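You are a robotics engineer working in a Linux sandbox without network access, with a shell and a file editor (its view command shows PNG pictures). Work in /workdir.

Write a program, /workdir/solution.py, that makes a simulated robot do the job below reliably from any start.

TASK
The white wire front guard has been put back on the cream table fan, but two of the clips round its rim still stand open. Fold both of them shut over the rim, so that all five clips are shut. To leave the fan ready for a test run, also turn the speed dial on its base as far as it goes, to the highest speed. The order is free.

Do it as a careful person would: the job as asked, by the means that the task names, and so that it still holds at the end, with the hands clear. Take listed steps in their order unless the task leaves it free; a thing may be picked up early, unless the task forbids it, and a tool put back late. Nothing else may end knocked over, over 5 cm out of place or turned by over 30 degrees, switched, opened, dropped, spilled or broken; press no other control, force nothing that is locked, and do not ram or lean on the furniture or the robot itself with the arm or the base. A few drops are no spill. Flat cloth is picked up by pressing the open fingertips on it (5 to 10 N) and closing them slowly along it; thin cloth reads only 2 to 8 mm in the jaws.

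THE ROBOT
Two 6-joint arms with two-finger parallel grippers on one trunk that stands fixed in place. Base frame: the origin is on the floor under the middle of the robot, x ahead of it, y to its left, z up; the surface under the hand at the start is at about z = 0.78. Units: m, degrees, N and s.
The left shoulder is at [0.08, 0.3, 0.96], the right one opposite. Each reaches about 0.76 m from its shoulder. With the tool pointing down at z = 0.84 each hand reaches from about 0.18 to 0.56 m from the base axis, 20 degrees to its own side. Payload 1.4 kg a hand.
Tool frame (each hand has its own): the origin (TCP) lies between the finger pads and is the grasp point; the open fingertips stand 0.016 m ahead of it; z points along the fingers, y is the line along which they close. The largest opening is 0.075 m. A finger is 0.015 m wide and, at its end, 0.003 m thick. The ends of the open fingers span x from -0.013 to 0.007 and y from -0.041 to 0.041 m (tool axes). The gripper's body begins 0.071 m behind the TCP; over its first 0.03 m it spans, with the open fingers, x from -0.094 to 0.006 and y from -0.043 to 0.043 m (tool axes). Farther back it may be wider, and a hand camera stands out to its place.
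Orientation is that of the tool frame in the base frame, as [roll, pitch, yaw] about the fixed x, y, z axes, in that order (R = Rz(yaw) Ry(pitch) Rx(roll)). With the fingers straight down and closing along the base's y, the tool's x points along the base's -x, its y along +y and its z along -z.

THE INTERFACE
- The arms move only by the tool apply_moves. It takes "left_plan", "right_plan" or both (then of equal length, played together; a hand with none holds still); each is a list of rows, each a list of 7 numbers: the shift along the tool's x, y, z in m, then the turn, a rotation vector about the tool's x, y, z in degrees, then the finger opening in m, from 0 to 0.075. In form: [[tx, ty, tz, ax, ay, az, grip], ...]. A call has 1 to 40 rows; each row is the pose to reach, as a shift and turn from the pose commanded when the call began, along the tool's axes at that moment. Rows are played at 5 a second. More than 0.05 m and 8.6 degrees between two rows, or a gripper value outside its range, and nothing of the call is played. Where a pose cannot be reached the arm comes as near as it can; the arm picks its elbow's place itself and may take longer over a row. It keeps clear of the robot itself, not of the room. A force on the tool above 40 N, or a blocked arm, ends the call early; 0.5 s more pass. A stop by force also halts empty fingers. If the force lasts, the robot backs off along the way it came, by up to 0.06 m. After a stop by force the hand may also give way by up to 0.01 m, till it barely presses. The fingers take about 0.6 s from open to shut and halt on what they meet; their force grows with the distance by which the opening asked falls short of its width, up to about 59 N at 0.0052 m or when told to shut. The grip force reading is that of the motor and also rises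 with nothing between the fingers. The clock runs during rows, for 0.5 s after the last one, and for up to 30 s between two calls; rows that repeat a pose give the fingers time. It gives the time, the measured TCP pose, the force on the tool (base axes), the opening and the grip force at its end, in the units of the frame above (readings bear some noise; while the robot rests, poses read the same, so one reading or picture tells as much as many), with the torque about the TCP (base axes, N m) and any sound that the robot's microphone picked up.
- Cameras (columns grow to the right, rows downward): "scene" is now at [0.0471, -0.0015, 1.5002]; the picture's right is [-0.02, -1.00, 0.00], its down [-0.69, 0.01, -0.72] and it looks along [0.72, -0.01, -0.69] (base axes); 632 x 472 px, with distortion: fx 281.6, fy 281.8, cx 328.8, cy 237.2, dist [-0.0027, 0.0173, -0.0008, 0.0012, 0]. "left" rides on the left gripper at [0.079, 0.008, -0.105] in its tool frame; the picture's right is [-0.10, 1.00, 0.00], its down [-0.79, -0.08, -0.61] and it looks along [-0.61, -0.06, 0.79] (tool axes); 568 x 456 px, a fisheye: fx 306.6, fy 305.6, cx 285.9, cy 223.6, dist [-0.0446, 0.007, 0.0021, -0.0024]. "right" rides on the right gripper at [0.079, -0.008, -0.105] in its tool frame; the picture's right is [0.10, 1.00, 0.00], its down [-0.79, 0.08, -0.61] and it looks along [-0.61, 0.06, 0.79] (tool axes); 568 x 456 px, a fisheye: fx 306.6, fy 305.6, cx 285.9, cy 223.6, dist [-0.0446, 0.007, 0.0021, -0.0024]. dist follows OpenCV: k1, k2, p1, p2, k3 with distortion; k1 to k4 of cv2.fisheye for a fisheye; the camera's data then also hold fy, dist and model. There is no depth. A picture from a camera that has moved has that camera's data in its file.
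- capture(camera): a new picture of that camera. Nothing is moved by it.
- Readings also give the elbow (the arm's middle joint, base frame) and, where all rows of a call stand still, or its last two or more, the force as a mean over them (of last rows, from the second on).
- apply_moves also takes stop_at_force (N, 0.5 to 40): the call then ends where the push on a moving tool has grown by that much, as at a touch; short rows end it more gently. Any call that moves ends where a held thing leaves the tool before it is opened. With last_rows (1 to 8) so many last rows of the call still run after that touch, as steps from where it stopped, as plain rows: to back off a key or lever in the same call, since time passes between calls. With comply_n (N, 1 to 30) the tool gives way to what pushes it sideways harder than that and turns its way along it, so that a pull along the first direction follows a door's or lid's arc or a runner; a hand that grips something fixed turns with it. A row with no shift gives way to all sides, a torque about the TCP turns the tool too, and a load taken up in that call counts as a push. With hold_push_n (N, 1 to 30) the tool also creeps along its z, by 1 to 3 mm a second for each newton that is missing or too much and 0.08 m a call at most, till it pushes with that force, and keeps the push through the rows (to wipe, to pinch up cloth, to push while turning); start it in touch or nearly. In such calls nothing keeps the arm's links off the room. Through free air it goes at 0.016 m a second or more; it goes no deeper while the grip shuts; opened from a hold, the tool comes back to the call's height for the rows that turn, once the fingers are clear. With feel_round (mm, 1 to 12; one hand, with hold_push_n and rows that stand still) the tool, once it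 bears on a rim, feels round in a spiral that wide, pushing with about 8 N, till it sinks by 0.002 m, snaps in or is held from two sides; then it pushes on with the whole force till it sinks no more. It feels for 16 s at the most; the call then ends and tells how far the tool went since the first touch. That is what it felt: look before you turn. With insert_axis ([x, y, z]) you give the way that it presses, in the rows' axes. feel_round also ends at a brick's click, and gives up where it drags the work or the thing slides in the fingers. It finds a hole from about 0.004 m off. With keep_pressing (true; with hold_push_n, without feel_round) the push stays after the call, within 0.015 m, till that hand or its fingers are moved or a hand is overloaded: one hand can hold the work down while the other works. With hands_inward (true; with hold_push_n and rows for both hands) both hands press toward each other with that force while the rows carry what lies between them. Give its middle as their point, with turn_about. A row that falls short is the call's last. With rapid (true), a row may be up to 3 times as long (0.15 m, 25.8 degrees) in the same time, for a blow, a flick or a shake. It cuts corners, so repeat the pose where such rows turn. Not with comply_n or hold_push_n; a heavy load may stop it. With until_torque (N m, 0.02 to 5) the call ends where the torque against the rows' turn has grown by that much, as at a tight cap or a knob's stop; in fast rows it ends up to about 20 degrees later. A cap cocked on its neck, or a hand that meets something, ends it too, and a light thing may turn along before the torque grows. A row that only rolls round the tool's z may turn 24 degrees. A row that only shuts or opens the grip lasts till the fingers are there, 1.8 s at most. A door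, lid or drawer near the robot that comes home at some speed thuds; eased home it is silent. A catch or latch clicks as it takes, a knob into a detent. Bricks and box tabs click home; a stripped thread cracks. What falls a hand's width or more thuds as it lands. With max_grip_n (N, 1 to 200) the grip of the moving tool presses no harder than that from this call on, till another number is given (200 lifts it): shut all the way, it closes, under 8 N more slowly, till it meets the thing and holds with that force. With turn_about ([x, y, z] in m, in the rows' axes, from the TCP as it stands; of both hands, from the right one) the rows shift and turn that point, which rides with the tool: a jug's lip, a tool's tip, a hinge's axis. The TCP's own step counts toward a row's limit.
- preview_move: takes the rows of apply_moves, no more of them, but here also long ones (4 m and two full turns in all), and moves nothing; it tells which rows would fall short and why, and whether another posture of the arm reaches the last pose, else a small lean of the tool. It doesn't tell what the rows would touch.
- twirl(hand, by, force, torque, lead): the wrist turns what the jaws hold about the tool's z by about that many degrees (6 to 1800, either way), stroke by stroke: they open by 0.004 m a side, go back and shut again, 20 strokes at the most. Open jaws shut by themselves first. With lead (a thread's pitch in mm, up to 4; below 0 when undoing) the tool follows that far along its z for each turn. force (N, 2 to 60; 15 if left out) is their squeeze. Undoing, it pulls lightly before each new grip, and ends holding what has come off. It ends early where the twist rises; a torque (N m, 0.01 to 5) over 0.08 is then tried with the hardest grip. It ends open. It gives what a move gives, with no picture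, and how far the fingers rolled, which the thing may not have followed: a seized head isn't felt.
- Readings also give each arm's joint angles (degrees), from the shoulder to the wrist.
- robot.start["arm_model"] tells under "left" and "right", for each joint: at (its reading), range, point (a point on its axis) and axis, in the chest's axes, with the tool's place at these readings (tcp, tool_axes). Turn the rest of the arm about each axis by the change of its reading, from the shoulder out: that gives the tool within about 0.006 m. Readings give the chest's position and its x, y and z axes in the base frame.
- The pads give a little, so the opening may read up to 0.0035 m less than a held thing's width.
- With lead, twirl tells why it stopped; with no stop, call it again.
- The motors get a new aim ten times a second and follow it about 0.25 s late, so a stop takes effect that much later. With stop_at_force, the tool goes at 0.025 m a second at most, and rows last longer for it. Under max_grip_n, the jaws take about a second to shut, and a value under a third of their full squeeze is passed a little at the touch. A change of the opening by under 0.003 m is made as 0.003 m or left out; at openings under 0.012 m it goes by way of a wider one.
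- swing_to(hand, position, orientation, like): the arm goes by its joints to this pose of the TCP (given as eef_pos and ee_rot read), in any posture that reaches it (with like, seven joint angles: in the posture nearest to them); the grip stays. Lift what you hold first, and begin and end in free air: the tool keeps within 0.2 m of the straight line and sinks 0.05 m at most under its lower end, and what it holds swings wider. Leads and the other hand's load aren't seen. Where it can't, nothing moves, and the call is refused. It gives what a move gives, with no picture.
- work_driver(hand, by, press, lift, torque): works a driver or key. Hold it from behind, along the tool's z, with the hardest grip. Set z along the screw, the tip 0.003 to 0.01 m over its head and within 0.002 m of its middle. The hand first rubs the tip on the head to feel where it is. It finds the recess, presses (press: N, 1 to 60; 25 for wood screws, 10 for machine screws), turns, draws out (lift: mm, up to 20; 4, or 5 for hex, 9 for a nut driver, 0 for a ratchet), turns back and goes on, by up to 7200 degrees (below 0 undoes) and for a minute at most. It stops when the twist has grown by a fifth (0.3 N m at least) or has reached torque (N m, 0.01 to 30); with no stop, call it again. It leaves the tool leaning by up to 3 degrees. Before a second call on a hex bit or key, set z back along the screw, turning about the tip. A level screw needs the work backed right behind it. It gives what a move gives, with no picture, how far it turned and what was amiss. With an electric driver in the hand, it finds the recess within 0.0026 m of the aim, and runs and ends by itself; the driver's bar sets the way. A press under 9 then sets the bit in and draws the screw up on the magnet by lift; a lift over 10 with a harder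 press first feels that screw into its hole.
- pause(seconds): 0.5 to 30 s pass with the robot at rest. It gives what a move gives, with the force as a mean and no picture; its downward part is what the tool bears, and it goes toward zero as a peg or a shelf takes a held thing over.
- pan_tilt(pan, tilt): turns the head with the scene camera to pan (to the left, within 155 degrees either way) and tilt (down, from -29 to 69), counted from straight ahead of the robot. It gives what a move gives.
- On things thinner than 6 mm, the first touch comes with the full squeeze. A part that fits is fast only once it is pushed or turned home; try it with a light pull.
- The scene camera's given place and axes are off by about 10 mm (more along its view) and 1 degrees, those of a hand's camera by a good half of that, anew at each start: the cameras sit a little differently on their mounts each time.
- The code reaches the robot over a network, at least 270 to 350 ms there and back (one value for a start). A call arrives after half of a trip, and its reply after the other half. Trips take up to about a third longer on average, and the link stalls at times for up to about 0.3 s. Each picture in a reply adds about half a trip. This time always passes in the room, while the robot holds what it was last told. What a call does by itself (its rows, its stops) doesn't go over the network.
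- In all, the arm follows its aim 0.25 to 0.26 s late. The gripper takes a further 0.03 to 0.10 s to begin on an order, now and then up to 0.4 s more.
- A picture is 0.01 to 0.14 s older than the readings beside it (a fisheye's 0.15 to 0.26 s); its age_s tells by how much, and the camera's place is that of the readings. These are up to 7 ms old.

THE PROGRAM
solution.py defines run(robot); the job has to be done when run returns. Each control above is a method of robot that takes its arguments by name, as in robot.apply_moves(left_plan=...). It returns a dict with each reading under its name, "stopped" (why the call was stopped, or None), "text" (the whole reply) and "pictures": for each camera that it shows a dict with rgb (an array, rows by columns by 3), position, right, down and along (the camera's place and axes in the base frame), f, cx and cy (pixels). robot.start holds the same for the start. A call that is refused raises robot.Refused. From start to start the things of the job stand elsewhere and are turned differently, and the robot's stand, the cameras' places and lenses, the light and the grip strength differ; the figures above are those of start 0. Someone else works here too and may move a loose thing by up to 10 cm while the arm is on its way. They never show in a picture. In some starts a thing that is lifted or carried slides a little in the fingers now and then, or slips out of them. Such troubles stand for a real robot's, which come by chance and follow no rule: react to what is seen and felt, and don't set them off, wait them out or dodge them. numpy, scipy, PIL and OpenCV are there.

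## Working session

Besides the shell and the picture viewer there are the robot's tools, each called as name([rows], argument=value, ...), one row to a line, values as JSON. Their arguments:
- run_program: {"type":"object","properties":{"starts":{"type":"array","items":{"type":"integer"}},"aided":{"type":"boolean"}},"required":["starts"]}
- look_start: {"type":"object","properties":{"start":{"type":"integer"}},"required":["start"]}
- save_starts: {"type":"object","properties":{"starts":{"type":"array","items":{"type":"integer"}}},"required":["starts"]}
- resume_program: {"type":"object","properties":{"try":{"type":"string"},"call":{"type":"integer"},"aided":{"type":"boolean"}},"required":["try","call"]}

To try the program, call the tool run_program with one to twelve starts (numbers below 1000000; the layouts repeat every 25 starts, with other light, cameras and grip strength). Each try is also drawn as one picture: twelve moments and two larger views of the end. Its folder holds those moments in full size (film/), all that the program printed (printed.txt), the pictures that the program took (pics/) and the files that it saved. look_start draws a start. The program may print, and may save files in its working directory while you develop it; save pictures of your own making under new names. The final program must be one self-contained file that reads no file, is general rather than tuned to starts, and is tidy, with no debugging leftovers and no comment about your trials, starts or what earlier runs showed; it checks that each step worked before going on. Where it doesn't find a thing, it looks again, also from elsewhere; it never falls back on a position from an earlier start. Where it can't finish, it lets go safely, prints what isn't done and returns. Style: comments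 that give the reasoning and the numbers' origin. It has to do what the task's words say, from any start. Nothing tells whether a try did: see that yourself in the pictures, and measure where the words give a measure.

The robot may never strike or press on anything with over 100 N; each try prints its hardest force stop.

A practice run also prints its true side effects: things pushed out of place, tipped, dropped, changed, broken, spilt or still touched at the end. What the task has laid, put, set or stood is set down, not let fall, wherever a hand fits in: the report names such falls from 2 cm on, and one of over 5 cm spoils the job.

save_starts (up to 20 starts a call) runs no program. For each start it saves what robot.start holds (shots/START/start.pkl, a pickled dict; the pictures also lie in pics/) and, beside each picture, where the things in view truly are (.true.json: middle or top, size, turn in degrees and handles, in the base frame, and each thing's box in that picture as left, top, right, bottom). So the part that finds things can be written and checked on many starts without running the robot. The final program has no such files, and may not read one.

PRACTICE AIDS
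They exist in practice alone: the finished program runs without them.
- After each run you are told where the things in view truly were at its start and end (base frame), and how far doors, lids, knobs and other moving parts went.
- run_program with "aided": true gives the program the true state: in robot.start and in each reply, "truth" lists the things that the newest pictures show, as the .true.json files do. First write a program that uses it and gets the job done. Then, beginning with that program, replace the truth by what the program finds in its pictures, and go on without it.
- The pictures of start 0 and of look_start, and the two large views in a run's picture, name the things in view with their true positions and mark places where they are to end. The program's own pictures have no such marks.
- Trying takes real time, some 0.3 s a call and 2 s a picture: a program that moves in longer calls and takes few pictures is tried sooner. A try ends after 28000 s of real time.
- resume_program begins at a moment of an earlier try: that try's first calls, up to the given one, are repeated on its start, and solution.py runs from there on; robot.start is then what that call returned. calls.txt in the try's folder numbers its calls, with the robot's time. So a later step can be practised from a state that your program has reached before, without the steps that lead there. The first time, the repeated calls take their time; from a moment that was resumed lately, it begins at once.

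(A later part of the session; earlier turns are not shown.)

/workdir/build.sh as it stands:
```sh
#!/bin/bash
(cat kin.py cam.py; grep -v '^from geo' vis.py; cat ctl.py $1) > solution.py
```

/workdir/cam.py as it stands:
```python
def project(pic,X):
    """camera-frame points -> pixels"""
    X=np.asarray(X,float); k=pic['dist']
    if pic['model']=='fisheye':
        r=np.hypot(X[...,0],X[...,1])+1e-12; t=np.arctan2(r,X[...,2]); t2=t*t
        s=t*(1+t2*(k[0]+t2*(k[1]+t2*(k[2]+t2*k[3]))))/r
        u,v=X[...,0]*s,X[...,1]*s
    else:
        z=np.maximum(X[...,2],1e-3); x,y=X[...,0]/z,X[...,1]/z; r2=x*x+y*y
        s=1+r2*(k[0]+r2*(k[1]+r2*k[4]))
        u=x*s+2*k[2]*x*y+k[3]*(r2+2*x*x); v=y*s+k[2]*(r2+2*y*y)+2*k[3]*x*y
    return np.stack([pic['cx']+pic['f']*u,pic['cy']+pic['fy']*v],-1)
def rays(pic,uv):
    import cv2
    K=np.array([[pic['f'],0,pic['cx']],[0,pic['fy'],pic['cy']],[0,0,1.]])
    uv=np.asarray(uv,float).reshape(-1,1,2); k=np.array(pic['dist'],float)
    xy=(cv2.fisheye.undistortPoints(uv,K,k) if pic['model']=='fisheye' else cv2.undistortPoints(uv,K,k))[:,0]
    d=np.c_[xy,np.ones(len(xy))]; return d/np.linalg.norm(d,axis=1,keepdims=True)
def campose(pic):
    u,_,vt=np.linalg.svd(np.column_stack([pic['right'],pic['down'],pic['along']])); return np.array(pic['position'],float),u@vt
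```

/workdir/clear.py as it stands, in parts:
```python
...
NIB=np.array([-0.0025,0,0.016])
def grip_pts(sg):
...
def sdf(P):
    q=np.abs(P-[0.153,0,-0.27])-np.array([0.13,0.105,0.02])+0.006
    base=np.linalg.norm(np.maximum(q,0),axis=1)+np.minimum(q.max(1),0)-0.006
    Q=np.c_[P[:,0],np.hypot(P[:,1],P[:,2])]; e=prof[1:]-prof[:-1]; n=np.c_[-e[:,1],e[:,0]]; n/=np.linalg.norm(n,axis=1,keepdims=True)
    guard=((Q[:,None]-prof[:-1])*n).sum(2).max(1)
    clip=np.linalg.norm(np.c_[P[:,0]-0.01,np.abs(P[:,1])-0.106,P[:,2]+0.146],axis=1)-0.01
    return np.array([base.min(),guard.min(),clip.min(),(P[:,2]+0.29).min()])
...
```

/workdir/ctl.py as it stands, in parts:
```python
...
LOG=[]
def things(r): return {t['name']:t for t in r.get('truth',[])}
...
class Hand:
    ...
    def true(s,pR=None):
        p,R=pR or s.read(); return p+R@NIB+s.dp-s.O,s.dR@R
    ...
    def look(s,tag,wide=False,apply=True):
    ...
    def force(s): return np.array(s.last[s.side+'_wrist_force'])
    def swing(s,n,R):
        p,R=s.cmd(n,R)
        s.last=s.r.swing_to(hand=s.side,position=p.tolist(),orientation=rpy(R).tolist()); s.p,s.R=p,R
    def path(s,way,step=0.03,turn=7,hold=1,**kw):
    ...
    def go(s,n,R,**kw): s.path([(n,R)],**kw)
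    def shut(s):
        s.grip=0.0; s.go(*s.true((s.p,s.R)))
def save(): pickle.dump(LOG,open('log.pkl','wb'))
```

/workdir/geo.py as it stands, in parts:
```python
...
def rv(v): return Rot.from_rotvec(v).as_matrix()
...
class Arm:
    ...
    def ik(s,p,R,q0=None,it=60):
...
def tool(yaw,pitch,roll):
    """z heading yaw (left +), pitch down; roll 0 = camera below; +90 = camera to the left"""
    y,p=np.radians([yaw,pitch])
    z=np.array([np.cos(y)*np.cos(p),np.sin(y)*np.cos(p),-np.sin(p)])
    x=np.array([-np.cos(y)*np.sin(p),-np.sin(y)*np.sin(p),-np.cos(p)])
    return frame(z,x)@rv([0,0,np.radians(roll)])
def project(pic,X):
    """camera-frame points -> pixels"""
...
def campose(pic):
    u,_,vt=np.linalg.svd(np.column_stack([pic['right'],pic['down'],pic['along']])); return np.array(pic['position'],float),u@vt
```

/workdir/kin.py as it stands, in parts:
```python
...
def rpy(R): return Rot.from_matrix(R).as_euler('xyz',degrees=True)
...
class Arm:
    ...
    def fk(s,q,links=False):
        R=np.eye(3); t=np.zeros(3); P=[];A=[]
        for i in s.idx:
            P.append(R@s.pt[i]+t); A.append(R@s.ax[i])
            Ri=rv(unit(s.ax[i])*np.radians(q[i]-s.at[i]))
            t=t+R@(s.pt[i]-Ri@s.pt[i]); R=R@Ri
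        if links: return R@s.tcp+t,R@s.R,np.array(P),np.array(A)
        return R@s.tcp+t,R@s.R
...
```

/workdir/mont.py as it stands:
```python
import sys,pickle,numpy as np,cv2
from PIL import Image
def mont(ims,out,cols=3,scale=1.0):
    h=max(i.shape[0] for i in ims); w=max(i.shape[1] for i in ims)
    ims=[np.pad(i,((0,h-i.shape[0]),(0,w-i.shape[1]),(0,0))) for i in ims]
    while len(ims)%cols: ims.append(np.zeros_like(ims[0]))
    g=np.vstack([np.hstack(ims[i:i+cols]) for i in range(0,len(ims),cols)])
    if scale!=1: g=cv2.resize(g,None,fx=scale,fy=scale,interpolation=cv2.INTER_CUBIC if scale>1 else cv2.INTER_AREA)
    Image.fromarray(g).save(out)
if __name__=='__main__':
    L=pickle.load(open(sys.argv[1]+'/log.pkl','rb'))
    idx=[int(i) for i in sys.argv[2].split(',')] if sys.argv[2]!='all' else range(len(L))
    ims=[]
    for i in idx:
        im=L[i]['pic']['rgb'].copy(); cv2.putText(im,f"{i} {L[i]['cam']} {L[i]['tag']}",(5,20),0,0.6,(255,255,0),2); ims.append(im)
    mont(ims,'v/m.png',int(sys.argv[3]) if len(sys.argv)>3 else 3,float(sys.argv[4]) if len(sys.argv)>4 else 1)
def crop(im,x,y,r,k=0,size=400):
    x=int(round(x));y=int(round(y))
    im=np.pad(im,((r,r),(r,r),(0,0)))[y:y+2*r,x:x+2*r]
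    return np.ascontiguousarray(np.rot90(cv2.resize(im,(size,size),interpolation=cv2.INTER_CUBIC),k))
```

```bash
cd /workdir && ls runs/010*/film; python3 - <<'EOF'
from kin import *
import pickle
np.set_printoptions(precision=3,suppress=True,linewidth=200)
d=pickle.load(open('shots/1/start.pkl','rb')); print(d['arm_model']['left'])
L=pickle.load(open('runs/010_start1/log.pkl','rb'))
A=Arm(d['arm_model']['left'])
for i in (1,2,7,11,13,14):
    q=L[i]['read']['left_joint angles'] if 'left_joint angles' in L[i]['read'] else [v for k,v in L[i]['read'].items() if 'joint' in k and 'left' in k][0]
    t,R,P,ax=A.fk(np.array(q),True); print(i,q); print((P-L[i]['O'])[2:], t-L[i]['O'])
print(L[13]['read']['text'])
EOF
```

```text
00_0s.png
01_6s.png
02_12s.png
03_17s.png
04_23s.png
05_28s.png
06_38s.png
07_43s.png
08_48s.png
09_55s.png
10_61s.png
11_65s.png
{'at': [-0.29, 26.68, 0.0, 92.91, 61.33, 89.66, -0.33], 'range': [[-148.0, 173.0], [-88.0, 118.0], [0.0, 0.0], [2.0, 175.0], [-88.0, 88.0], [2.0, 178.0], [-118.0, 118.0]], 'point': [[0.06, 0.3, -0.0409], [0.08, 0.3001, 0.0], [0.08, 0.3001, 0.0], [0.1985, 0.3007, 0.2359], [0.4412, 0.3019, 0.1671], [0.4795, 0.3021, 0.0925], [0.4394, 0.3017, 0.0578]], 'axis': [[0.0, 0.0, -1.0], [-0.0051, 1.0, 0.0], [0.0, 0.0, 0.0], [-0.0051, 1.0, 0.0], [-0.0051, 1.0, 0.0], [0.9999, 0.0051, -0.0161], [0.016, 0.006, 0.9999]], 'slides': [False, False, False, False, False, False, False], 'tcp': [0.3934, 0.301, -0.0725], 'tool_axes': [[-0.9999, 0.0006, 0.016], [0.0005, 1.0, -0.006], [-0.016, -0.006, -0.9999]]}
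1 [34.0, 25.5, 0.0, 132.6, -42.7, 100.5, -85.6]
[[-0.421  0.225  0.128]
 [-0.299  0.143 -0.077]
 [-0.23   0.096 -0.073]
 [-0.214  0.093 -0.123]] [-0.088  0.089 -0.178]
2 [32.1, 50.3, 0.0, 116.9, -60.0, 99.9, -87.1]
[[-0.343  0.181  0.059]
 [-0.247  0.121 -0.167]
 [-0.178  0.078 -0.151]
 [-0.156  0.071 -0.199]] [-0.023  0.066 -0.237]
7 [30.3, 66.7, 0.0, 86.1, -50.7, 98.5, -88.9]
[[-0.305  0.168 -0.006]
 [-0.163  0.084 -0.196]
 [-0.093  0.043 -0.173]
 [-0.068  0.035 -0.219]] [ 0.067  0.029 -0.245]
11 [30.2, 68.7, 0.0, 81.3, -48.1, 98.4, -89.0]
[[-0.302  0.166 -0.014]
 [-0.151  0.078 -0.196]
 [-0.082  0.038 -0.173]
 [-0.057  0.029 -0.219]] [ 0.079  0.023 -0.245]
13 [30.1, 69.4, 0.0, 79.7, -46.8, 98.5, -89.0]
[[-0.301  0.166 -0.017]
 [-0.148  0.077 -0.197]
 [-0.078  0.037 -0.174]
 [-0.053  0.028 -0.22 ]] [ 0.083  0.022 -0.247]
14 [30.1, 69.5, 0.0, 79.5, -46.8, 98.6, -89.0]
[[-0.301  0.166 -0.018]
 [-0.147  0.077 -0.197]
 [-0.077  0.036 -0.174]
 [-0.052  0.028 -0.22 ]] [ 0.083  0.022 -0.246]
clock: 40.5
left_eef_pos: [0.6747, 0.0225, 0.8235]
left_ee_rot: [102.2, -0.8, 68.4]
left_wrist_force: [-7.0, 3.4, 3.6]
left_wrist_torque: [-0.12, -0.06, 0.0]
left_finger_gap: 0.0
left_gripper_force: 41.4
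left_joint angles: [30.1, 69.4, 0.0, 79.7, -46.8, 98.5, -89.0]
left_elbow: [0.2908, 0.166, 1.0529]
right_eef_pos: [0.3966, -0.3011, 0.8841]
right_ee_rot: [179.6, 0.0, 180.0]
right_wrist_force: [0.2, -0.9, -0.9]
right_wrist_torque: [0.0, -0.01, 0.01]
right_finger_gap: 0.075
right_gripper_force: 0.1
right_joint angles: [-0.4, 26.7, 0.0, 93.4, 59.8, 89.6, -0.3]
right_elbow: [0.1989, -0.3011, 1.1961]
left joints allow a turn about the tool's z of: [20.0, -200.0]
chest position: [-0.0001, -0.0001, 0.96]
chest axes: [[1.0, 0.0, 0.0001], [0.0, 1.0, 0.0], [-0.0001, 0.0, 1.0]]
head pan, tilt: [-2.3, 46.0]
```

View /workdir/runs/010_start1/film.png

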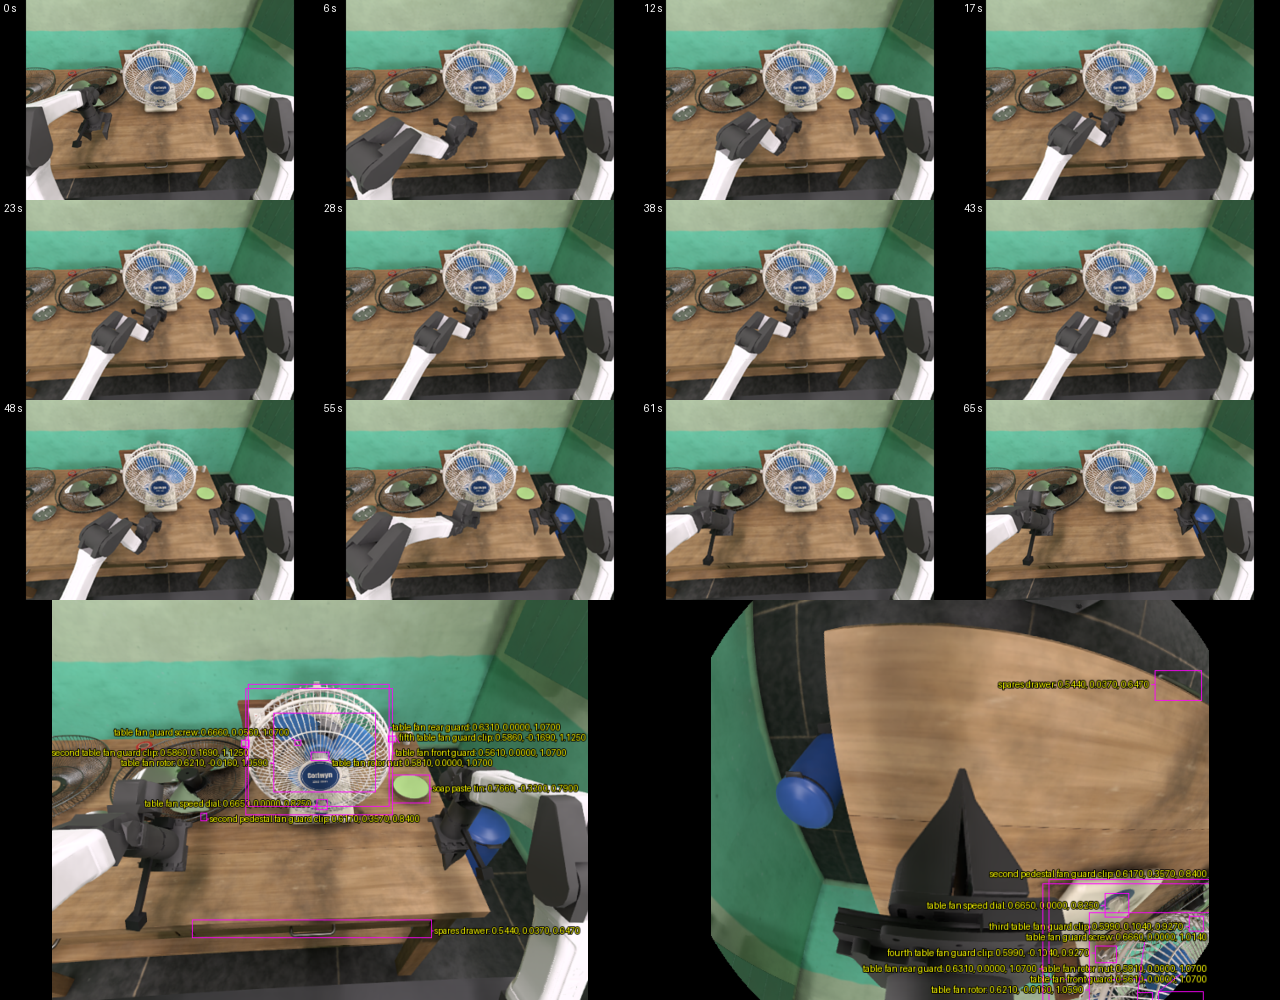

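```bash
cd /workdir && python3 - <<'EOF'
from geo import *
from mont import *
from PIL import Image
import pickle,cv2
L=pickle.load(open('runs/010_start1/log.pkl','rb'))
ims=[]
for f in ('01_6s','02_12s','06_38s','09_55s'):
    im=np.array(Image.open(f'runs/010_start1/film/{f}.png').convert('RGB')); print(im.shape)
    ims.append(crop(im,250,290,120,size=720))
mont(ims,'v/m.png',2)
EOF
```

```text
(400, 640, 3)
(400, 640, 3)
(400, 640, 3)
(400, 640, 3)
```

View /workdir/v/m.png

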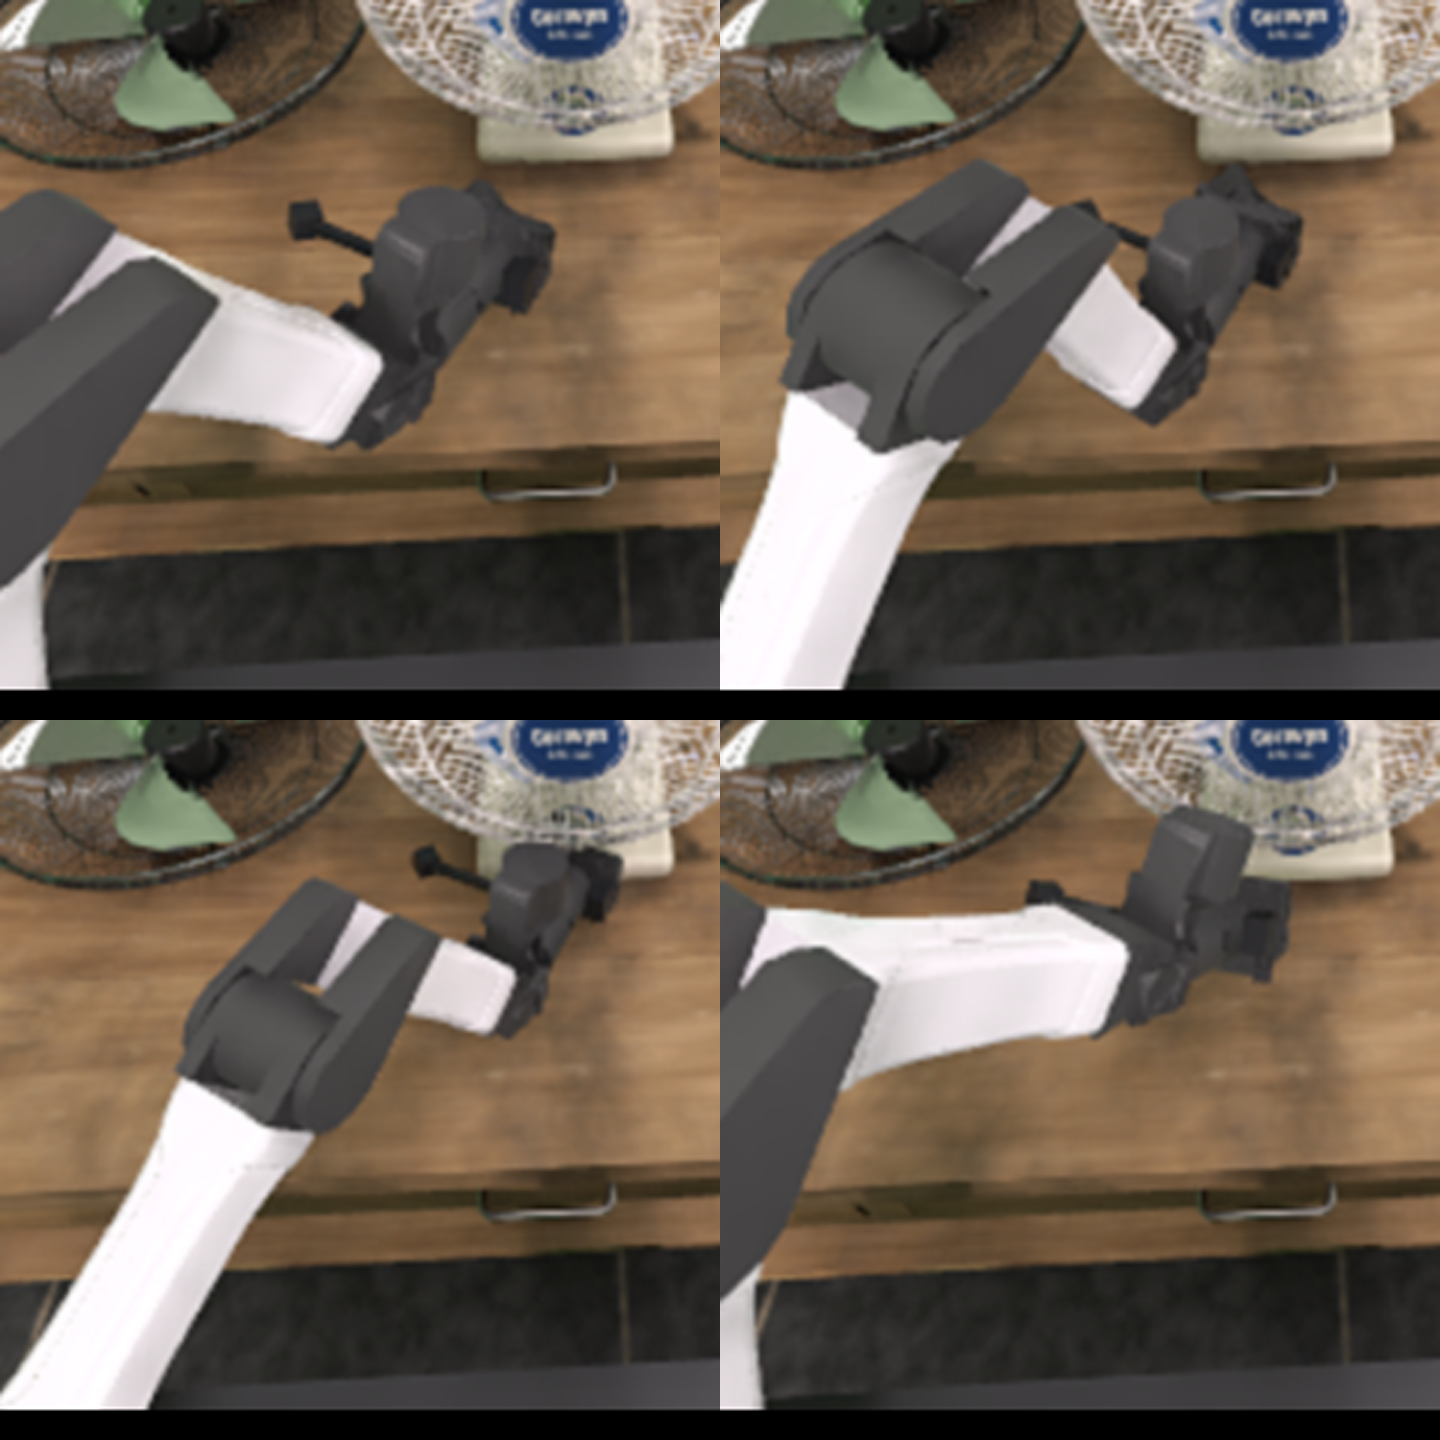

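```bash
cd /workdir && cat > e8.py <<'EOF'
def run(robot):
  try:
    A=Arm(robot.start['arm_model']['right'])
    robot.pan_tilt(pan=-10,tilt=55)
    for q in ([-62,0,0,85,50,90,0],[-62,5,0,100,-20,90,90],[-62,5,0,100,-20,45,90],[-20,0,0,70,20,90,90]):
        p,R=A.fk(np.array(q,float))
        try: robot.swing_to(hand='right',position=p.tolist(),orientation=rpy(R).tolist())
        except robot.Refused as e: print(q,e); continue
        r=robot.pause(seconds=1.0); pic=robot.capture(camera='scene')['pictures']['scene']
        LOG.append(dict(tag='w',cam='scene',pic=pic,read={k:v for k,v in r.items() if k!='pictures'})); print(r['right_joint angles'],p)
  finally: save()
EOF
./build.sh e8.py; python3 - <<'EOF'
from kin import *
import pickle
d=pickle.load(open('/workdir/shots/1/start.pkl','rb')); A=Arm(d['arm_model']['right'])
for q in ([-62,0,0,85,50,90,0],[-62,5,0,100,-20,90,90],[-62,5,0,100,-20,45,90],[-20,0,0,70,20,90,90]):
    t,R,P,ax=A.fk(np.array(q,float),True); print(t.round(2),P[4].round(2),ax[4].round(2))
EOF
```

```text
[ 0.25 -0.65  1.1 ] [ 0.22 -0.6   1.28] [-0.33  0.62 -0.71]
[ 0.35 -0.75  1.24] [ 0.23 -0.62  1.26] [ 0.04 -0.08 -1.  ]
[ 0.4  -0.63  1.23] [ 0.23 -0.62  1.26] [ 0.04 -0.08 -1.  ]
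[ 0.52 -0.42  1.36] [ 0.35 -0.4   1.4 ] [-0.  0. -1.]
```

```bash
cd /workdir && sed -i 's/for q in (.*):$/for q in ([55,8,0,85,80,90,0],[55,5,0,115,-20,90,-90],[45,5,0,115,-20,60,-90],[70,15,0,80,85,90,0]):/' e8.py && ./build.sh e8.py; python3 - <<'EOF'
from kin import *
import pickle
d=pickle.load(open('/workdir/shots/1/start.pkl','rb')); A=Arm(d['arm_model']['right'])
for q in ([55,8,0,85,80,90,0],[55,5,0,115,-20,90,-90],[45,5,0,115,-20,60,-90],[70,15,0,80,85,90,0]):
    t,R,P,ax=A.fk(np.array(q,float),True); print(t.round(2),P[4].round(2),ax[4].round(2))
EOF
```

```text
[ 0.23 -0.06  1.02] [ 0.26 -0.01  1.2 ] [-0.57 -0.81 -0.12]
[0.4  0.1  1.11] [ 0.27 -0.    1.18] [-0.1  -0.14 -0.98]
[0.4  0.1  1.11] [ 0.32 -0.04  1.18] [-0.12 -0.12 -0.98]
[ 0.16 -0.02  1.01] [0.19 0.05 1.18] [-0.34 -0.94  0.  ]
```

run_program(starts=[4], aided=true)

```text
start 4: the program ran to its end; ended at 17 s after 13 calls; force stops 0; side effects: none; picture: runs/011_start4/film.png
truly, at the start (base frame, m): second table fan guard clip middle [0.636, 0.169, 1.125], turned to 100.0 degrees (shut 0.0, open 100.0); fifth table fan guard clip middle [0.636, -0.169, 1.125], turned to 100.0 degrees (shut 0.0, open 100.0); table fan speed dial middle [0.715, 0.0, 0.825], turned to 0.0 degrees (shut 0.0, open 120.0); second pedestal fan guard clip middle [0.667, 0.357, 0.84], turned to 100.0 degrees (shut 0.0, open 100.0); third table fan guard clip middle [0.649, 0.104, 0.927], turned to 0.0 degrees (shut 0.0, open 100.0); fourth table fan guard clip middle [0.649, -0.104, 0.927], turned to 0.0 degrees (shut 0.0, open 100.0); soap paste tin middle [0.71, -0.275, 0.79], turned 0.0 degrees; spares drawer middle [0.594, 0.037, 0.647], slid to 0.0 (shut 0.0, open 0.36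); table fan front guard middle [0.611, 0.0, 1.07], turned -90.0 degrees; table fan rotor nut middle [0.631, 0.0, 1.07], turned -90.0 degrees; table fan guard screw middle [0.716, 0.056, 1.07], turned -90.0 degrees; table fan rotor middle [0.671, -0.015, 1.059], turned -90.0 degrees
truly, at the end (base frame, m): second table fan guard clip middle [0.636, 0.169, 1.125], turned to 100.0 degrees (shut 0.0, open 100.0); fifth table fan guard clip middle [0.636, -0.169, 1.125], turned to 100.0 degrees (shut 0.0, open 100.0); table fan speed dial middle [0.715, 0.0, 0.825], turned to 0.0 degrees (shut 0.0, open 120.0); second pedestal fan guard clip middle [0.667, 0.357, 0.84], turned to 100.0 degrees (shut 0.0, open 100.0); third table fan guard clip middle [0.649, 0.104, 0.927], turned to 0.0 degrees (shut 0.0, open 100.0); spares drawer middle [0.594, 0.037, 0.647], slid to 0.0 (shut 0.0, open 0.36); table fan front guard middle [0.611, 0.0, 1.07], turned -90.0 degrees; table fan rotor nut middle [0.631, 0.0, 1.07], turned -90.0 degrees; table fan guard screw middle [0.716, 0.056, 1.07], turned -90.0 degrees; table fan rotor middle [0.671, -0.015, 1.059], turned -90.0 degrees
truly, parts that move: second table fan guard clip turns from 0 (shut) to 100 (open) degrees: 100 at the start, 100 to 100 on the way, 100 at the end; fifth table fan guard clip turns from 0 (shut) to 100 (open) degrees: 100 at the start, 100 to 100 on the way, 100 at the end; table fan speed dial turns from 0 (shut) to 120 (open) degrees: 0 at the start, 0 to 0 on the way, 0 at the end; second pedestal fan guard clip turns from 0 (shut) to 100 (open) degrees: 100 at the start, 100 to 100 on the way, 100 at the end; third table fan guard clip turns from 0 (shut) to 100 (open) degrees: 0 at the start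, 0 to 0 on the way, 0 at the end; fourth table fan guard clip turns from 0 (shut) to 100 (open) degrees: 0 at the start, 0 to 0 on the way, 0 at the end; spares drawer slides from 0 (shut) to 360 (open) mm: 0 at the start, 0 to 0 on the way, 0 at the end; first table fan guard clip turns from 0 (shut) to 100 (open) degrees: -0 at the start, -0 to -0 on the way, -0 at the end
[54.8, 8.5, 0.0, 85.6, 79.4, 89.6, -0.1] [ 0.2265 -0.0623  1.0247]
[54.8, 5.6, 0.0, 114.6, -19.8, 90.1, -89.9] [0.3954 0.1022 1.1108]
[45.1, 5.5, 0.0, 114.9, -20.0, 60.2, -89.9] [0.397  0.1007 1.1108]
[69.8, 14.7, 0.0, 80.5, 85.0, 89.5, -0.5] [ 0.1605 -0.0241  1.0131]
```

```bash
cd /workdir && cat > wr.py <<'EOF'
from geo import *
from mont import *
import pickle,cv2
L=pickle.load(open('runs/011_start4/log.pkl','rb'))
d=pickle.load(open('shots/4/start.pkl','rb')); A=Arm(d['arm_model']['right'])
ims=[]
for l in L:
    pic=l['pic']; q=np.array(l['read']['right_joint angles']); t,R,P,ax=A.fk(q,True); c,C=campose(pic)
    up=-ax[4]; e1=ax[3]; e2=np.cross(up,e1); S=4
    im=cv2.resize((255*(pic['rgb']/255.)**0.6).astype(np.uint8),None,fx=S,fy=S,interpolation=cv2.INTER_CUBIC)
    def dots(X,col):
        for u,v in (project(pic,(X-c)@C)+0.5)*S: cv2.circle(im,(int(u),int(v)),1,col,-1)
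    a=np.linspace(0,6.28,50)[:,None]
    for h,col in ((0,(255,0,0)),(0.05,(0,255,0))): dots(P[4]+h*up+0.029*(np.cos(a)*e1+np.sin(a)*e2),col)
    dots(P[4]+np.arange(-0.08,0.07,0.01)[:,None]*up,(255,255,0))
    dots(P[5]+np.linspace(-0.07,0.15,23)[:,None]*R[:,2],(0,255,255))
    dots(P[3]+np.linspace(-0.04,0.04,9)[:,None]*e1,(255,0,255))
    u,v=project(pic,(P[4]-c)@C)*S; ims.append(crop(im,u,v,400,size=800))
mont(ims,'v/m.png',2)
EOF
python3 wr.py
```

```text
(no output)
```

View /workdir/v/m.png

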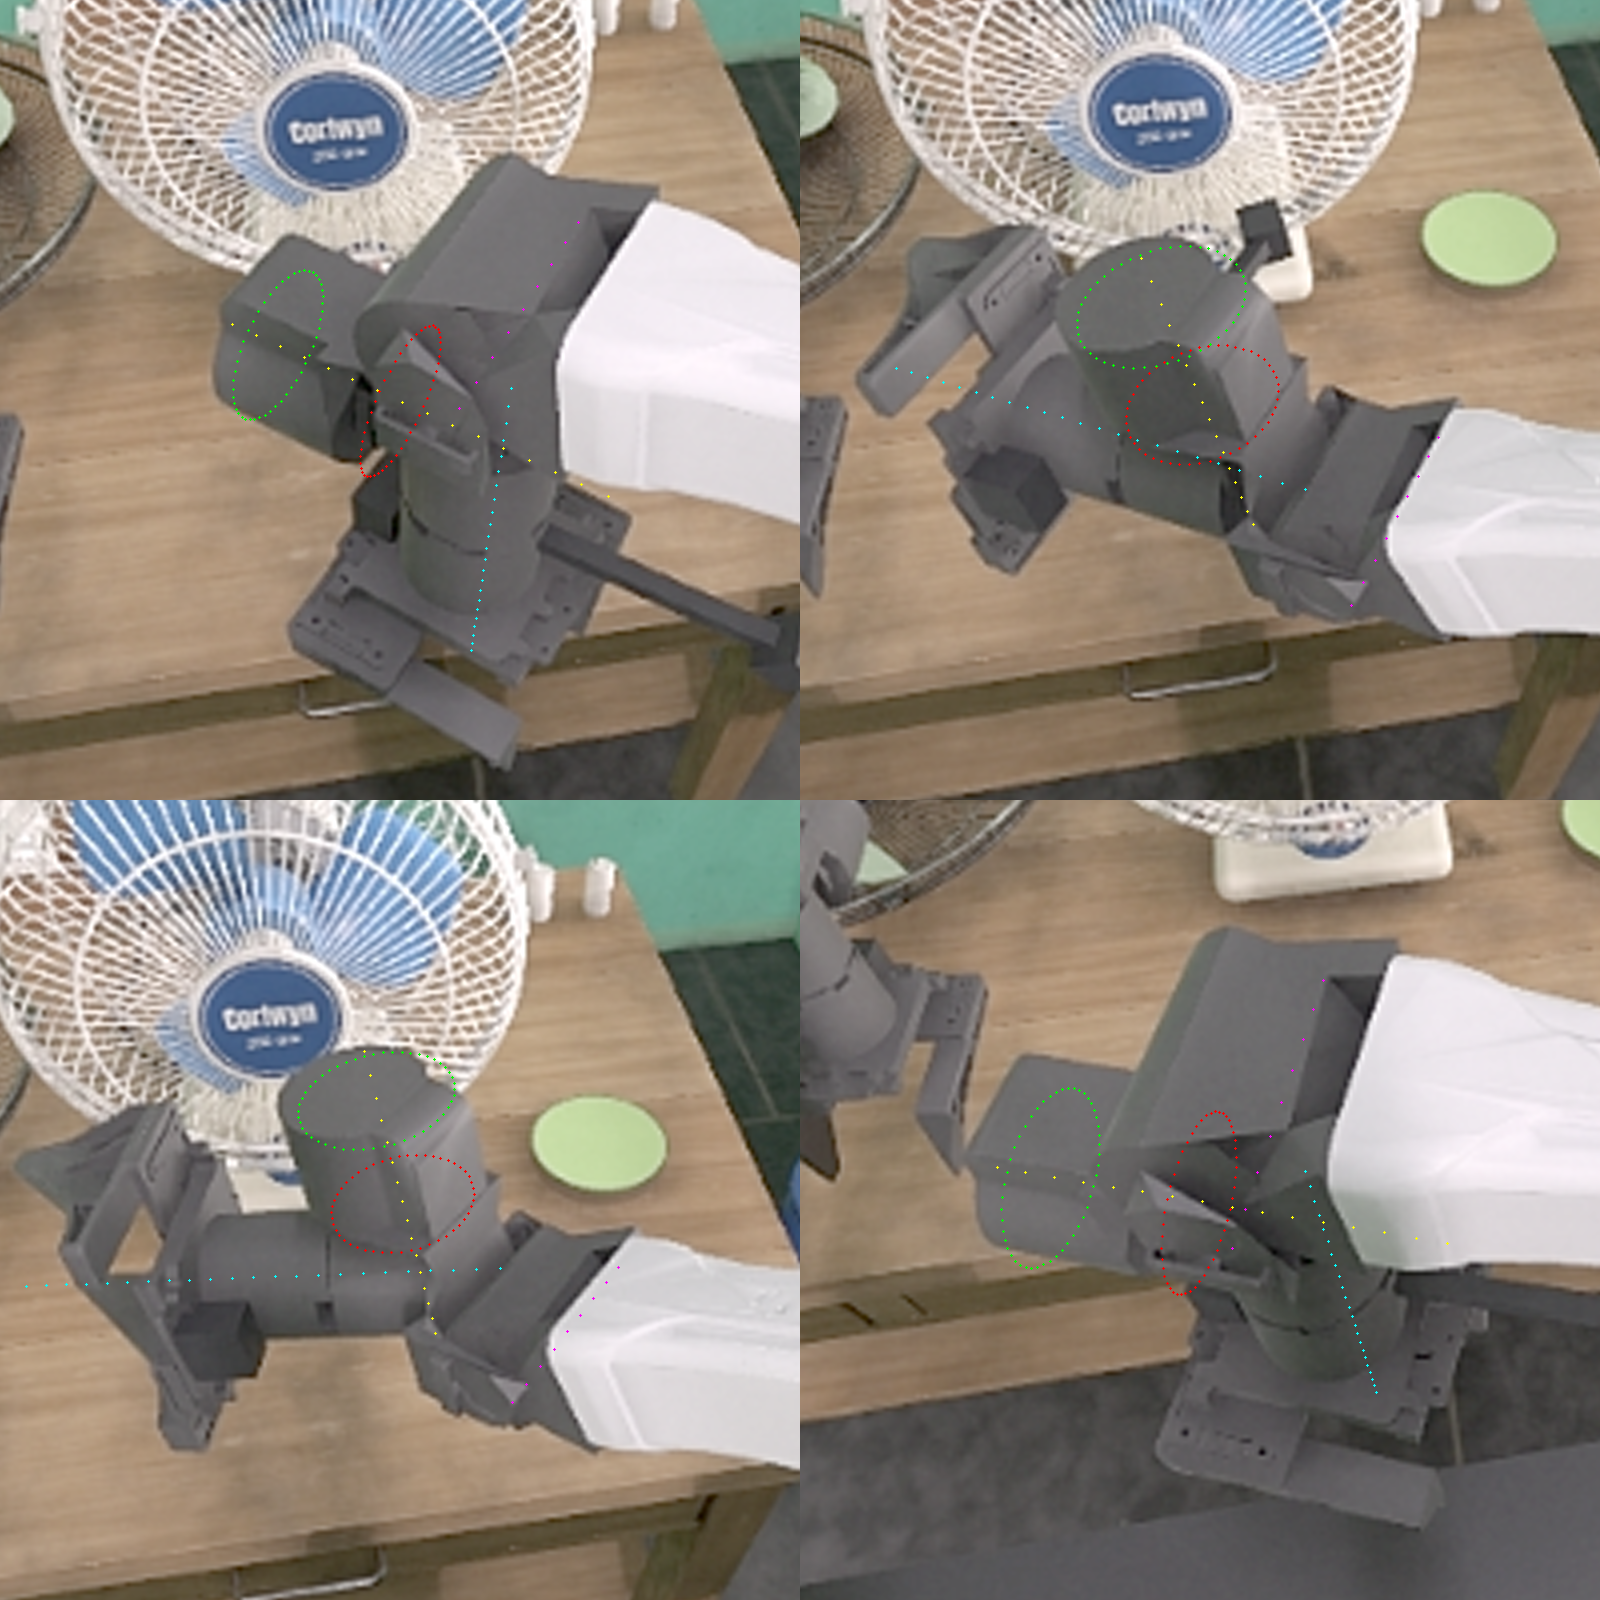

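```bash
cd /workdir && cat > clear3.py <<'EOF'
from clear import *
from cam import *
def motor(A,q):
    t,R,P,ax=A.fk(q,True); up=-ax[4]; e1=ax[3]; e2=np.cross(up,e1); a=np.linspace(0,6.28,24)[:,None]
    M=np.vstack([P[4]+h*up+0.03*(np.cos(a)*e1+np.sin(a)*e2) for h in (0.02,0.035,0.052)])
    return (M-t)@R-NIB   # in tool axes, from the nib
if __name__=='__main__':
  for run,idx in (('010_start1',(10,11,12,13,14)),('009_start1',(12,13,14,15,26,30,34,37)),('008_start1',(12,15,27,33,37))):
    L=pickle.load(open(f'runs/{run}/log.pkl','rb'))
    for i in idx:
        l=L[i]; c,C=l['pose']; R=C@l['mount'][1].T; n=c+R@(NIB-l['mount'][0]); side=l['cam']
        M=motor(ARM[side],np.array(l['read'][side+'_joint angles']))@R.T+n
        print(run,i,side,sdf(M)[1:2]*1000,sdf(grip_pts(1 if side=='left' else -1)@R.T+n)*1000,'leant' in l['read']['text'],np.array(l['read'][side+'_wrist_force']))
EOF
python3 clear3.py
```

```text
010_start1 10 left [49.9] [ 3.7  4.6 34.7 25. ] False [-5.1  3.   2.3]
010_start1 11 left [49.2] [ 3.   5.  35.1 24.3] False [-4.5  1.8  2.4]
010_start1 12 left [46.7] [ 0.9  5.  36.1 23.7] False [-5.5  2.2  2. ]
010_start1 13 left [45.9] [-0.2  5.  36.4 23.5] False [-7.   3.4  3.6]
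010_start1 14 left [45.8] [-0.4  5.  36.5 23.6] True [-8.8  4.8  2.5]
009_start1 12 left [50.8] [ 1.5  6.9 34.9 20.1] False [-5.9  2.4  2.3]
009_start1 13 left [48.6] [ 0.5  6.5 35.3 20.5] False [-5.8  2.6  3.4]
009_start1 14 left [49.3] [-0.5  7.4 36.2 19.3] False [-6.1  3.5  3.5]
009_start1 15 left [48.6] [-0.8  7.1 35.9 19.5] False [-8.   4.9  3.3]
009_start1 26 right [9.9] [ 3.7 10.5 33.3 20.9] False [-0.7 -1.2  2.8]
009_start1 30 right [13.4] [ 3.1 11.1 37.8 19.8] False [ 1.8 -0.6  1.3]
009_start1 34 right [14.5] [ 2.3 11.8 37.4 18.3] False [-9.7 -6.5  4.5]
009_start1 37 right [11.3] [ 0.4 12.1 38.8 17.2] False [-15.1  -9.9   5.8]
008_start1 12 left [57.4] [ 6.3  6.5 35.3 21.7] False [-22.2   7.5   7.6]
008_start1 15 left [59.9] [ 4.1  8.6 39.  17.6] False [-30.6  11.2   9. ]
008_start1 27 right [13.6] [ 3.8 12.1 33.8 20.9] False [-10.2  -5.1   5.1]
008_start1 33 right [16.5] [ 3.3 12.8 38.5 18.4] False [-13.   -9.1   5.6]
008_start1 37 right [12.5] [ 1.  11.  37.1 17.6] False [-15.1 -10.9   6.1]
```

```bash
cd /workdir && sed -i 's/up=-ax\[4\];/up=ax[4]*np.sign((P[4]-P[5])@ax[4]);/' clear3.py && python3 clear3.py | grep left
```

```text
010_start1 10 left [5.1] [ 3.7  4.6 34.7 25. ] False [-5.1  3.   2.3]
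010_start1 11 left [3.7] [ 3.   5.  35.1 24.3] False [-4.5  1.8  2.4]
010_start1 12 left [-0.7] [ 0.9  5.  36.1 23.7] False [-5.5  2.2  2. ]
010_start1 13 left [-1.9] [-0.2  5.  36.4 23.5] False [-7.   3.4  3.6]
010_start1 14 left [-2.] [-0.4  5.  36.5 23.6] True [-8.8  4.8  2.5]
009_start1 12 left [5.9] [ 1.5  6.9 34.9 20.1] False [-5.9  2.4  2.3]
009_start1 13 left [2.4] [ 0.5  6.5 35.3 20.5] False [-5.8  2.6  3.4]
009_start1 14 left [2.6] [-0.5  7.4 36.2 19.3] False [-6.1  3.5  3.5]
009_start1 15 left [1.8] [-0.8  7.1 35.9 19.5] False [-8.   4.9  3.3]
008_start1 12 left [17.2] [ 6.3  6.5 35.3 21.7] False [-22.2   7.5   7.6]
008_start1 15 left [19.2] [ 4.1  8.6 39.  17.6] False [-30.6  11.2   9. ]
```

```bash
cd /workdir && cat > clear4.py <<'EOF'
from clear3 import *
import sys
from multiprocessing import Pool
def pol(a,r,z=0): return np.array([r*np.cos(np.radians(a)),r*np.sin(np.radians(a)),z])
def nibs(h,angs,z): return [np.array([0.073,0,-0.25+z])+pol(a,0.0185)+pol(a+90,0.004)+pol(h+90,0.0015) for a in angs]
def ev(side,a,angs,z,Os=([0.542,0.05],[0.542,-0.05],[0.642,0.05],[0.642,-0.05])):
    sg=1 if side=='left' else -1; R=tool(*a); N=nibs(a[0],angs,z); N.append(N[0]+pol(a[0],-0.03)); A=ARM[side]
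    g=np.min([sdf(grip_pts(sg)@R.T+n) for n in N],0); m=1; lim=999
    for O in Os:
        q,e=A.ik(np.r_[O,1.07]+N[-2]-R@NIB,R); M=motor(A,q)@R.T
        m=min(m,min(sdf(M+n)[1] for n in N)); lim=min(lim,-e*1000 if e>1e-3 else np.minimum(q-A.rng[:,0],A.rng[:,1]-q)[A.idx].min())
    return np.r_[g*1000,m*1000,lim]
def job(x):
    side,angs,h,r0=x; out=[]
    for p in range(2,18,2):
        for r in range(r0-20,r0+21,10):
            v=ev(side,(h,p,r),angs,0.0155); out.append((min(v[0]+1,v[1],v[2],v[3]-10,v[4]+2,v[5]),(h,p,r),v))
    out.sort(key=lambda t:-t[0]); return side,angs,out[0]
if __name__=='__main__':
    J=[('left',(60,48,38),h,r0) for h in (-35,-25,-15,-5,5) for r0 in (90,-90)]+[('right',(200,188,176),h,-90) for h in (35,40,45,50,55,60)]+[('right',(160,140,125),h,-90) for h in (15,25,30,35,40,45)]
    with Pool() as P:
        for side,angs,b in P.map(job,J): print(side,angs,round(b[0],1),b[1],b[2])
EOF
nproc; time python3 clear4.py
```

```text
2
left (60, 48, 38) -0.8 (-35, 8, 100) [-1.5 12.6 34.8  9.2 -1.8 15.6]
left (60, 48, 38) -7.0 (-35, 12, -100) [-8.   7.9 22.1 15.6 -6.2 20.3]
left (60, 48, 38) 0.9 (-25, 10, 100) [ 1.8  6.1 23.1 12.4 -1.1 17.5]
left (60, 48, 38) -4.3 (-25, 8, -90) [-5.3  8.7 22.1 24.3 -4.4 20.2]
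left (60, 48, 38) 4.1 (-15, 8, 90) [ 3.1  4.2 36.3 24.3  2.9 21.7]
left (60, 48, 38) -0.8 (-15, 4, -80) [-1.8 13.  15.6 17.3  1.3 12.9]
left (60, 48, 38) 3.1 (-5, 8, 90) [ 3.1  3.6 41.5 24.3  1.1 11.8]
left (60, 48, 38) 1.2 (-5, 6, -80) [ 0.2  7.4 11.1 20.5  0.7 16.4]
left (60, 48, 38) -23.4 (5, 8, 70) [  1.7 -13.8  34.2  23.6 -10.  -23.4]
left (60, 48, 38) 3.2 (5, 8, -90) [ 3.1  3.6 25.8 24.3  1.2 20.4]
right (200, 188, 176) 8.8 (35, 8, -90) [ 7.8 11.6 36.6 24.3 22.9 13.8]
right (200, 188, 176) 8.6 (40, 10, -90) [ 8.9  8.6 34.2 27.4 13.4 17.5]
right (200, 188, 176) 8.1 (45, 10, -90) [ 7.1  8.9 30.4 27.4  7.3 18.4]
right (200, 188, 176) 5.3 (50, 10, -90) [ 5.5  9.4 25.7 27.4  3.3 20. ]
right (200, 188, 176) 3.6 (55, 10, -90) [ 4.1  9.9 22.5 27.4  1.6 19.4]
right (200, 188, 176) 1.7 (60, 8, -80) [ 0.7  8.5 24.2 23.5  0.6 22.2]
right (160, 140, 125) 10.0 (15, 6, -90) [ 9.  11.2 46.  21.3 33.3 17.5]
right (160, 140, 125) 8.1 (25, 6, -90) [ 7.1 10.6 43.1 21.3 30.1 14.1]
right (160, 140, 125) 7.5 (30, 8, -90) [ 7.9  7.5 37.6 24.3 22.2 16.4]
right (160, 140, 125) 7.1 (35, 8, -90) [ 7.4  7.1 35.9 24.3 18.1 15.9]
right (160, 140, 125) 7.3 (40, 8, -90) [ 6.3  7.7 36.5 24.3 13.1 16. ]
right (160, 140, 125) 5.2 (45, 8, -90) [ 4.2  7.7 39.  24.3  6.9 16.7]
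real	0m6.091s
user	0m11.343s
sys	0m0.092s
```

```bash
cd /workdir && cat > e9.py <<'EOF'
D=np.array([0.073,0,-0.25])
def pol(a,r,z=0): return np.array([r*np.cos(np.radians(a)),r*np.sin(np.radians(a)),z])
def run(robot):
  try:
    O=np.array(things(robot.start)['table fan front guard']['centre'])+[0.031,0,0]
    for side,s,h,p in (('left',1,-15,8),('right',-1,30,8)):
        H=Hand(robot,side,O); H.shut()
        R=tool(h,p,s*90); z=0.0155; B=np.array([pol(h,1),pol(h+90,1),[0,0,1]])
        def nib(a): return D+pol(a,0.0185,z)+pol(a+90,0.004)+pol(h+90,0.0015)
        n0=nib(60)+pol(h,-0.008) if s>0 else nib(200)+pol(h,0.005)+pol(h+90,-0.016)
        far=n0+pol(h,-0.16,0.05); Rf=tool(h,28,s*90); gate=(n0+pol(h,-0.085,0.003),tool(h,14,s*90))
        H.swing(far,Rf); H.go(far,Rf,hold=4); H.look('dfar',True)
        H.go(*gate,hold=4); H.look('dgate')
        bias=np.array([0,0,-0.003])
        def step(n,Rn=R,apply=False,show=True,free=False):
            H.go(n+bias,Rn,step=0.01); m,Rm=H.look('dial',apply=apply); e=H.true()[0]-n
            if show: print('     want',(B@(n-D)*1000).round(1),'read',(B@(H.true()[0]-D)*1000).round(1),'seen',(B@(m-D)*1000).round(1),'F',(B@H.force()).round(1))
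            bias[2]=np.clip(bias[2]-0.6*e[2],-0.01,0.008)
            return 'click' in H.last['text']
        for d in (0.06,0.04,0.02,0.01,0): step(n0+pol(h,-d),apply=d>0,show=d<0.015)
        if s>0:
            for a in (70,62,54,46,38,32):
                n=nib(a)
                if step(n): break
        else:
            S=np.array([0.06,-0.3,0])-O+H.dp
            for t in np.arange(0.005,0.07,0.005):
                Q=rv([0,0,t/np.linalg.norm((n0-S)[:2])]); n=S+Q@(n0-S)
                if step(n,Q@R): break
            n1=nib(160)+pol(h,-0.008)
            H.go(n+pol(h,-0.015)+bias,R)
            for d in (0.015,0.007,0): step(n1+pol(h,-d),apply=d>0)
            for a in (170,160,152,144,136,128,120,112,104,96):
                n=nib(a); step(n)
                if np.linalg.norm(H.force())>18: break
        H.path([(n+pol(h,-0.05)+bias,R),gate],step=0.01); H.look('out')
        H.go(far,Rf,hold=3); H.look('after')
        H.go(n0+pol(h,-0.13,0.035),tool(h,35,s*90),hold=3); H.look('after',True)
        H.go(far,Rf,hold=1)
        H.swing(np.array([0.38,s*0.3,0.95])-O,tool(0,60,0))
  finally: save()
EOF
./build.sh e9.py
```

```text
(no output)
```

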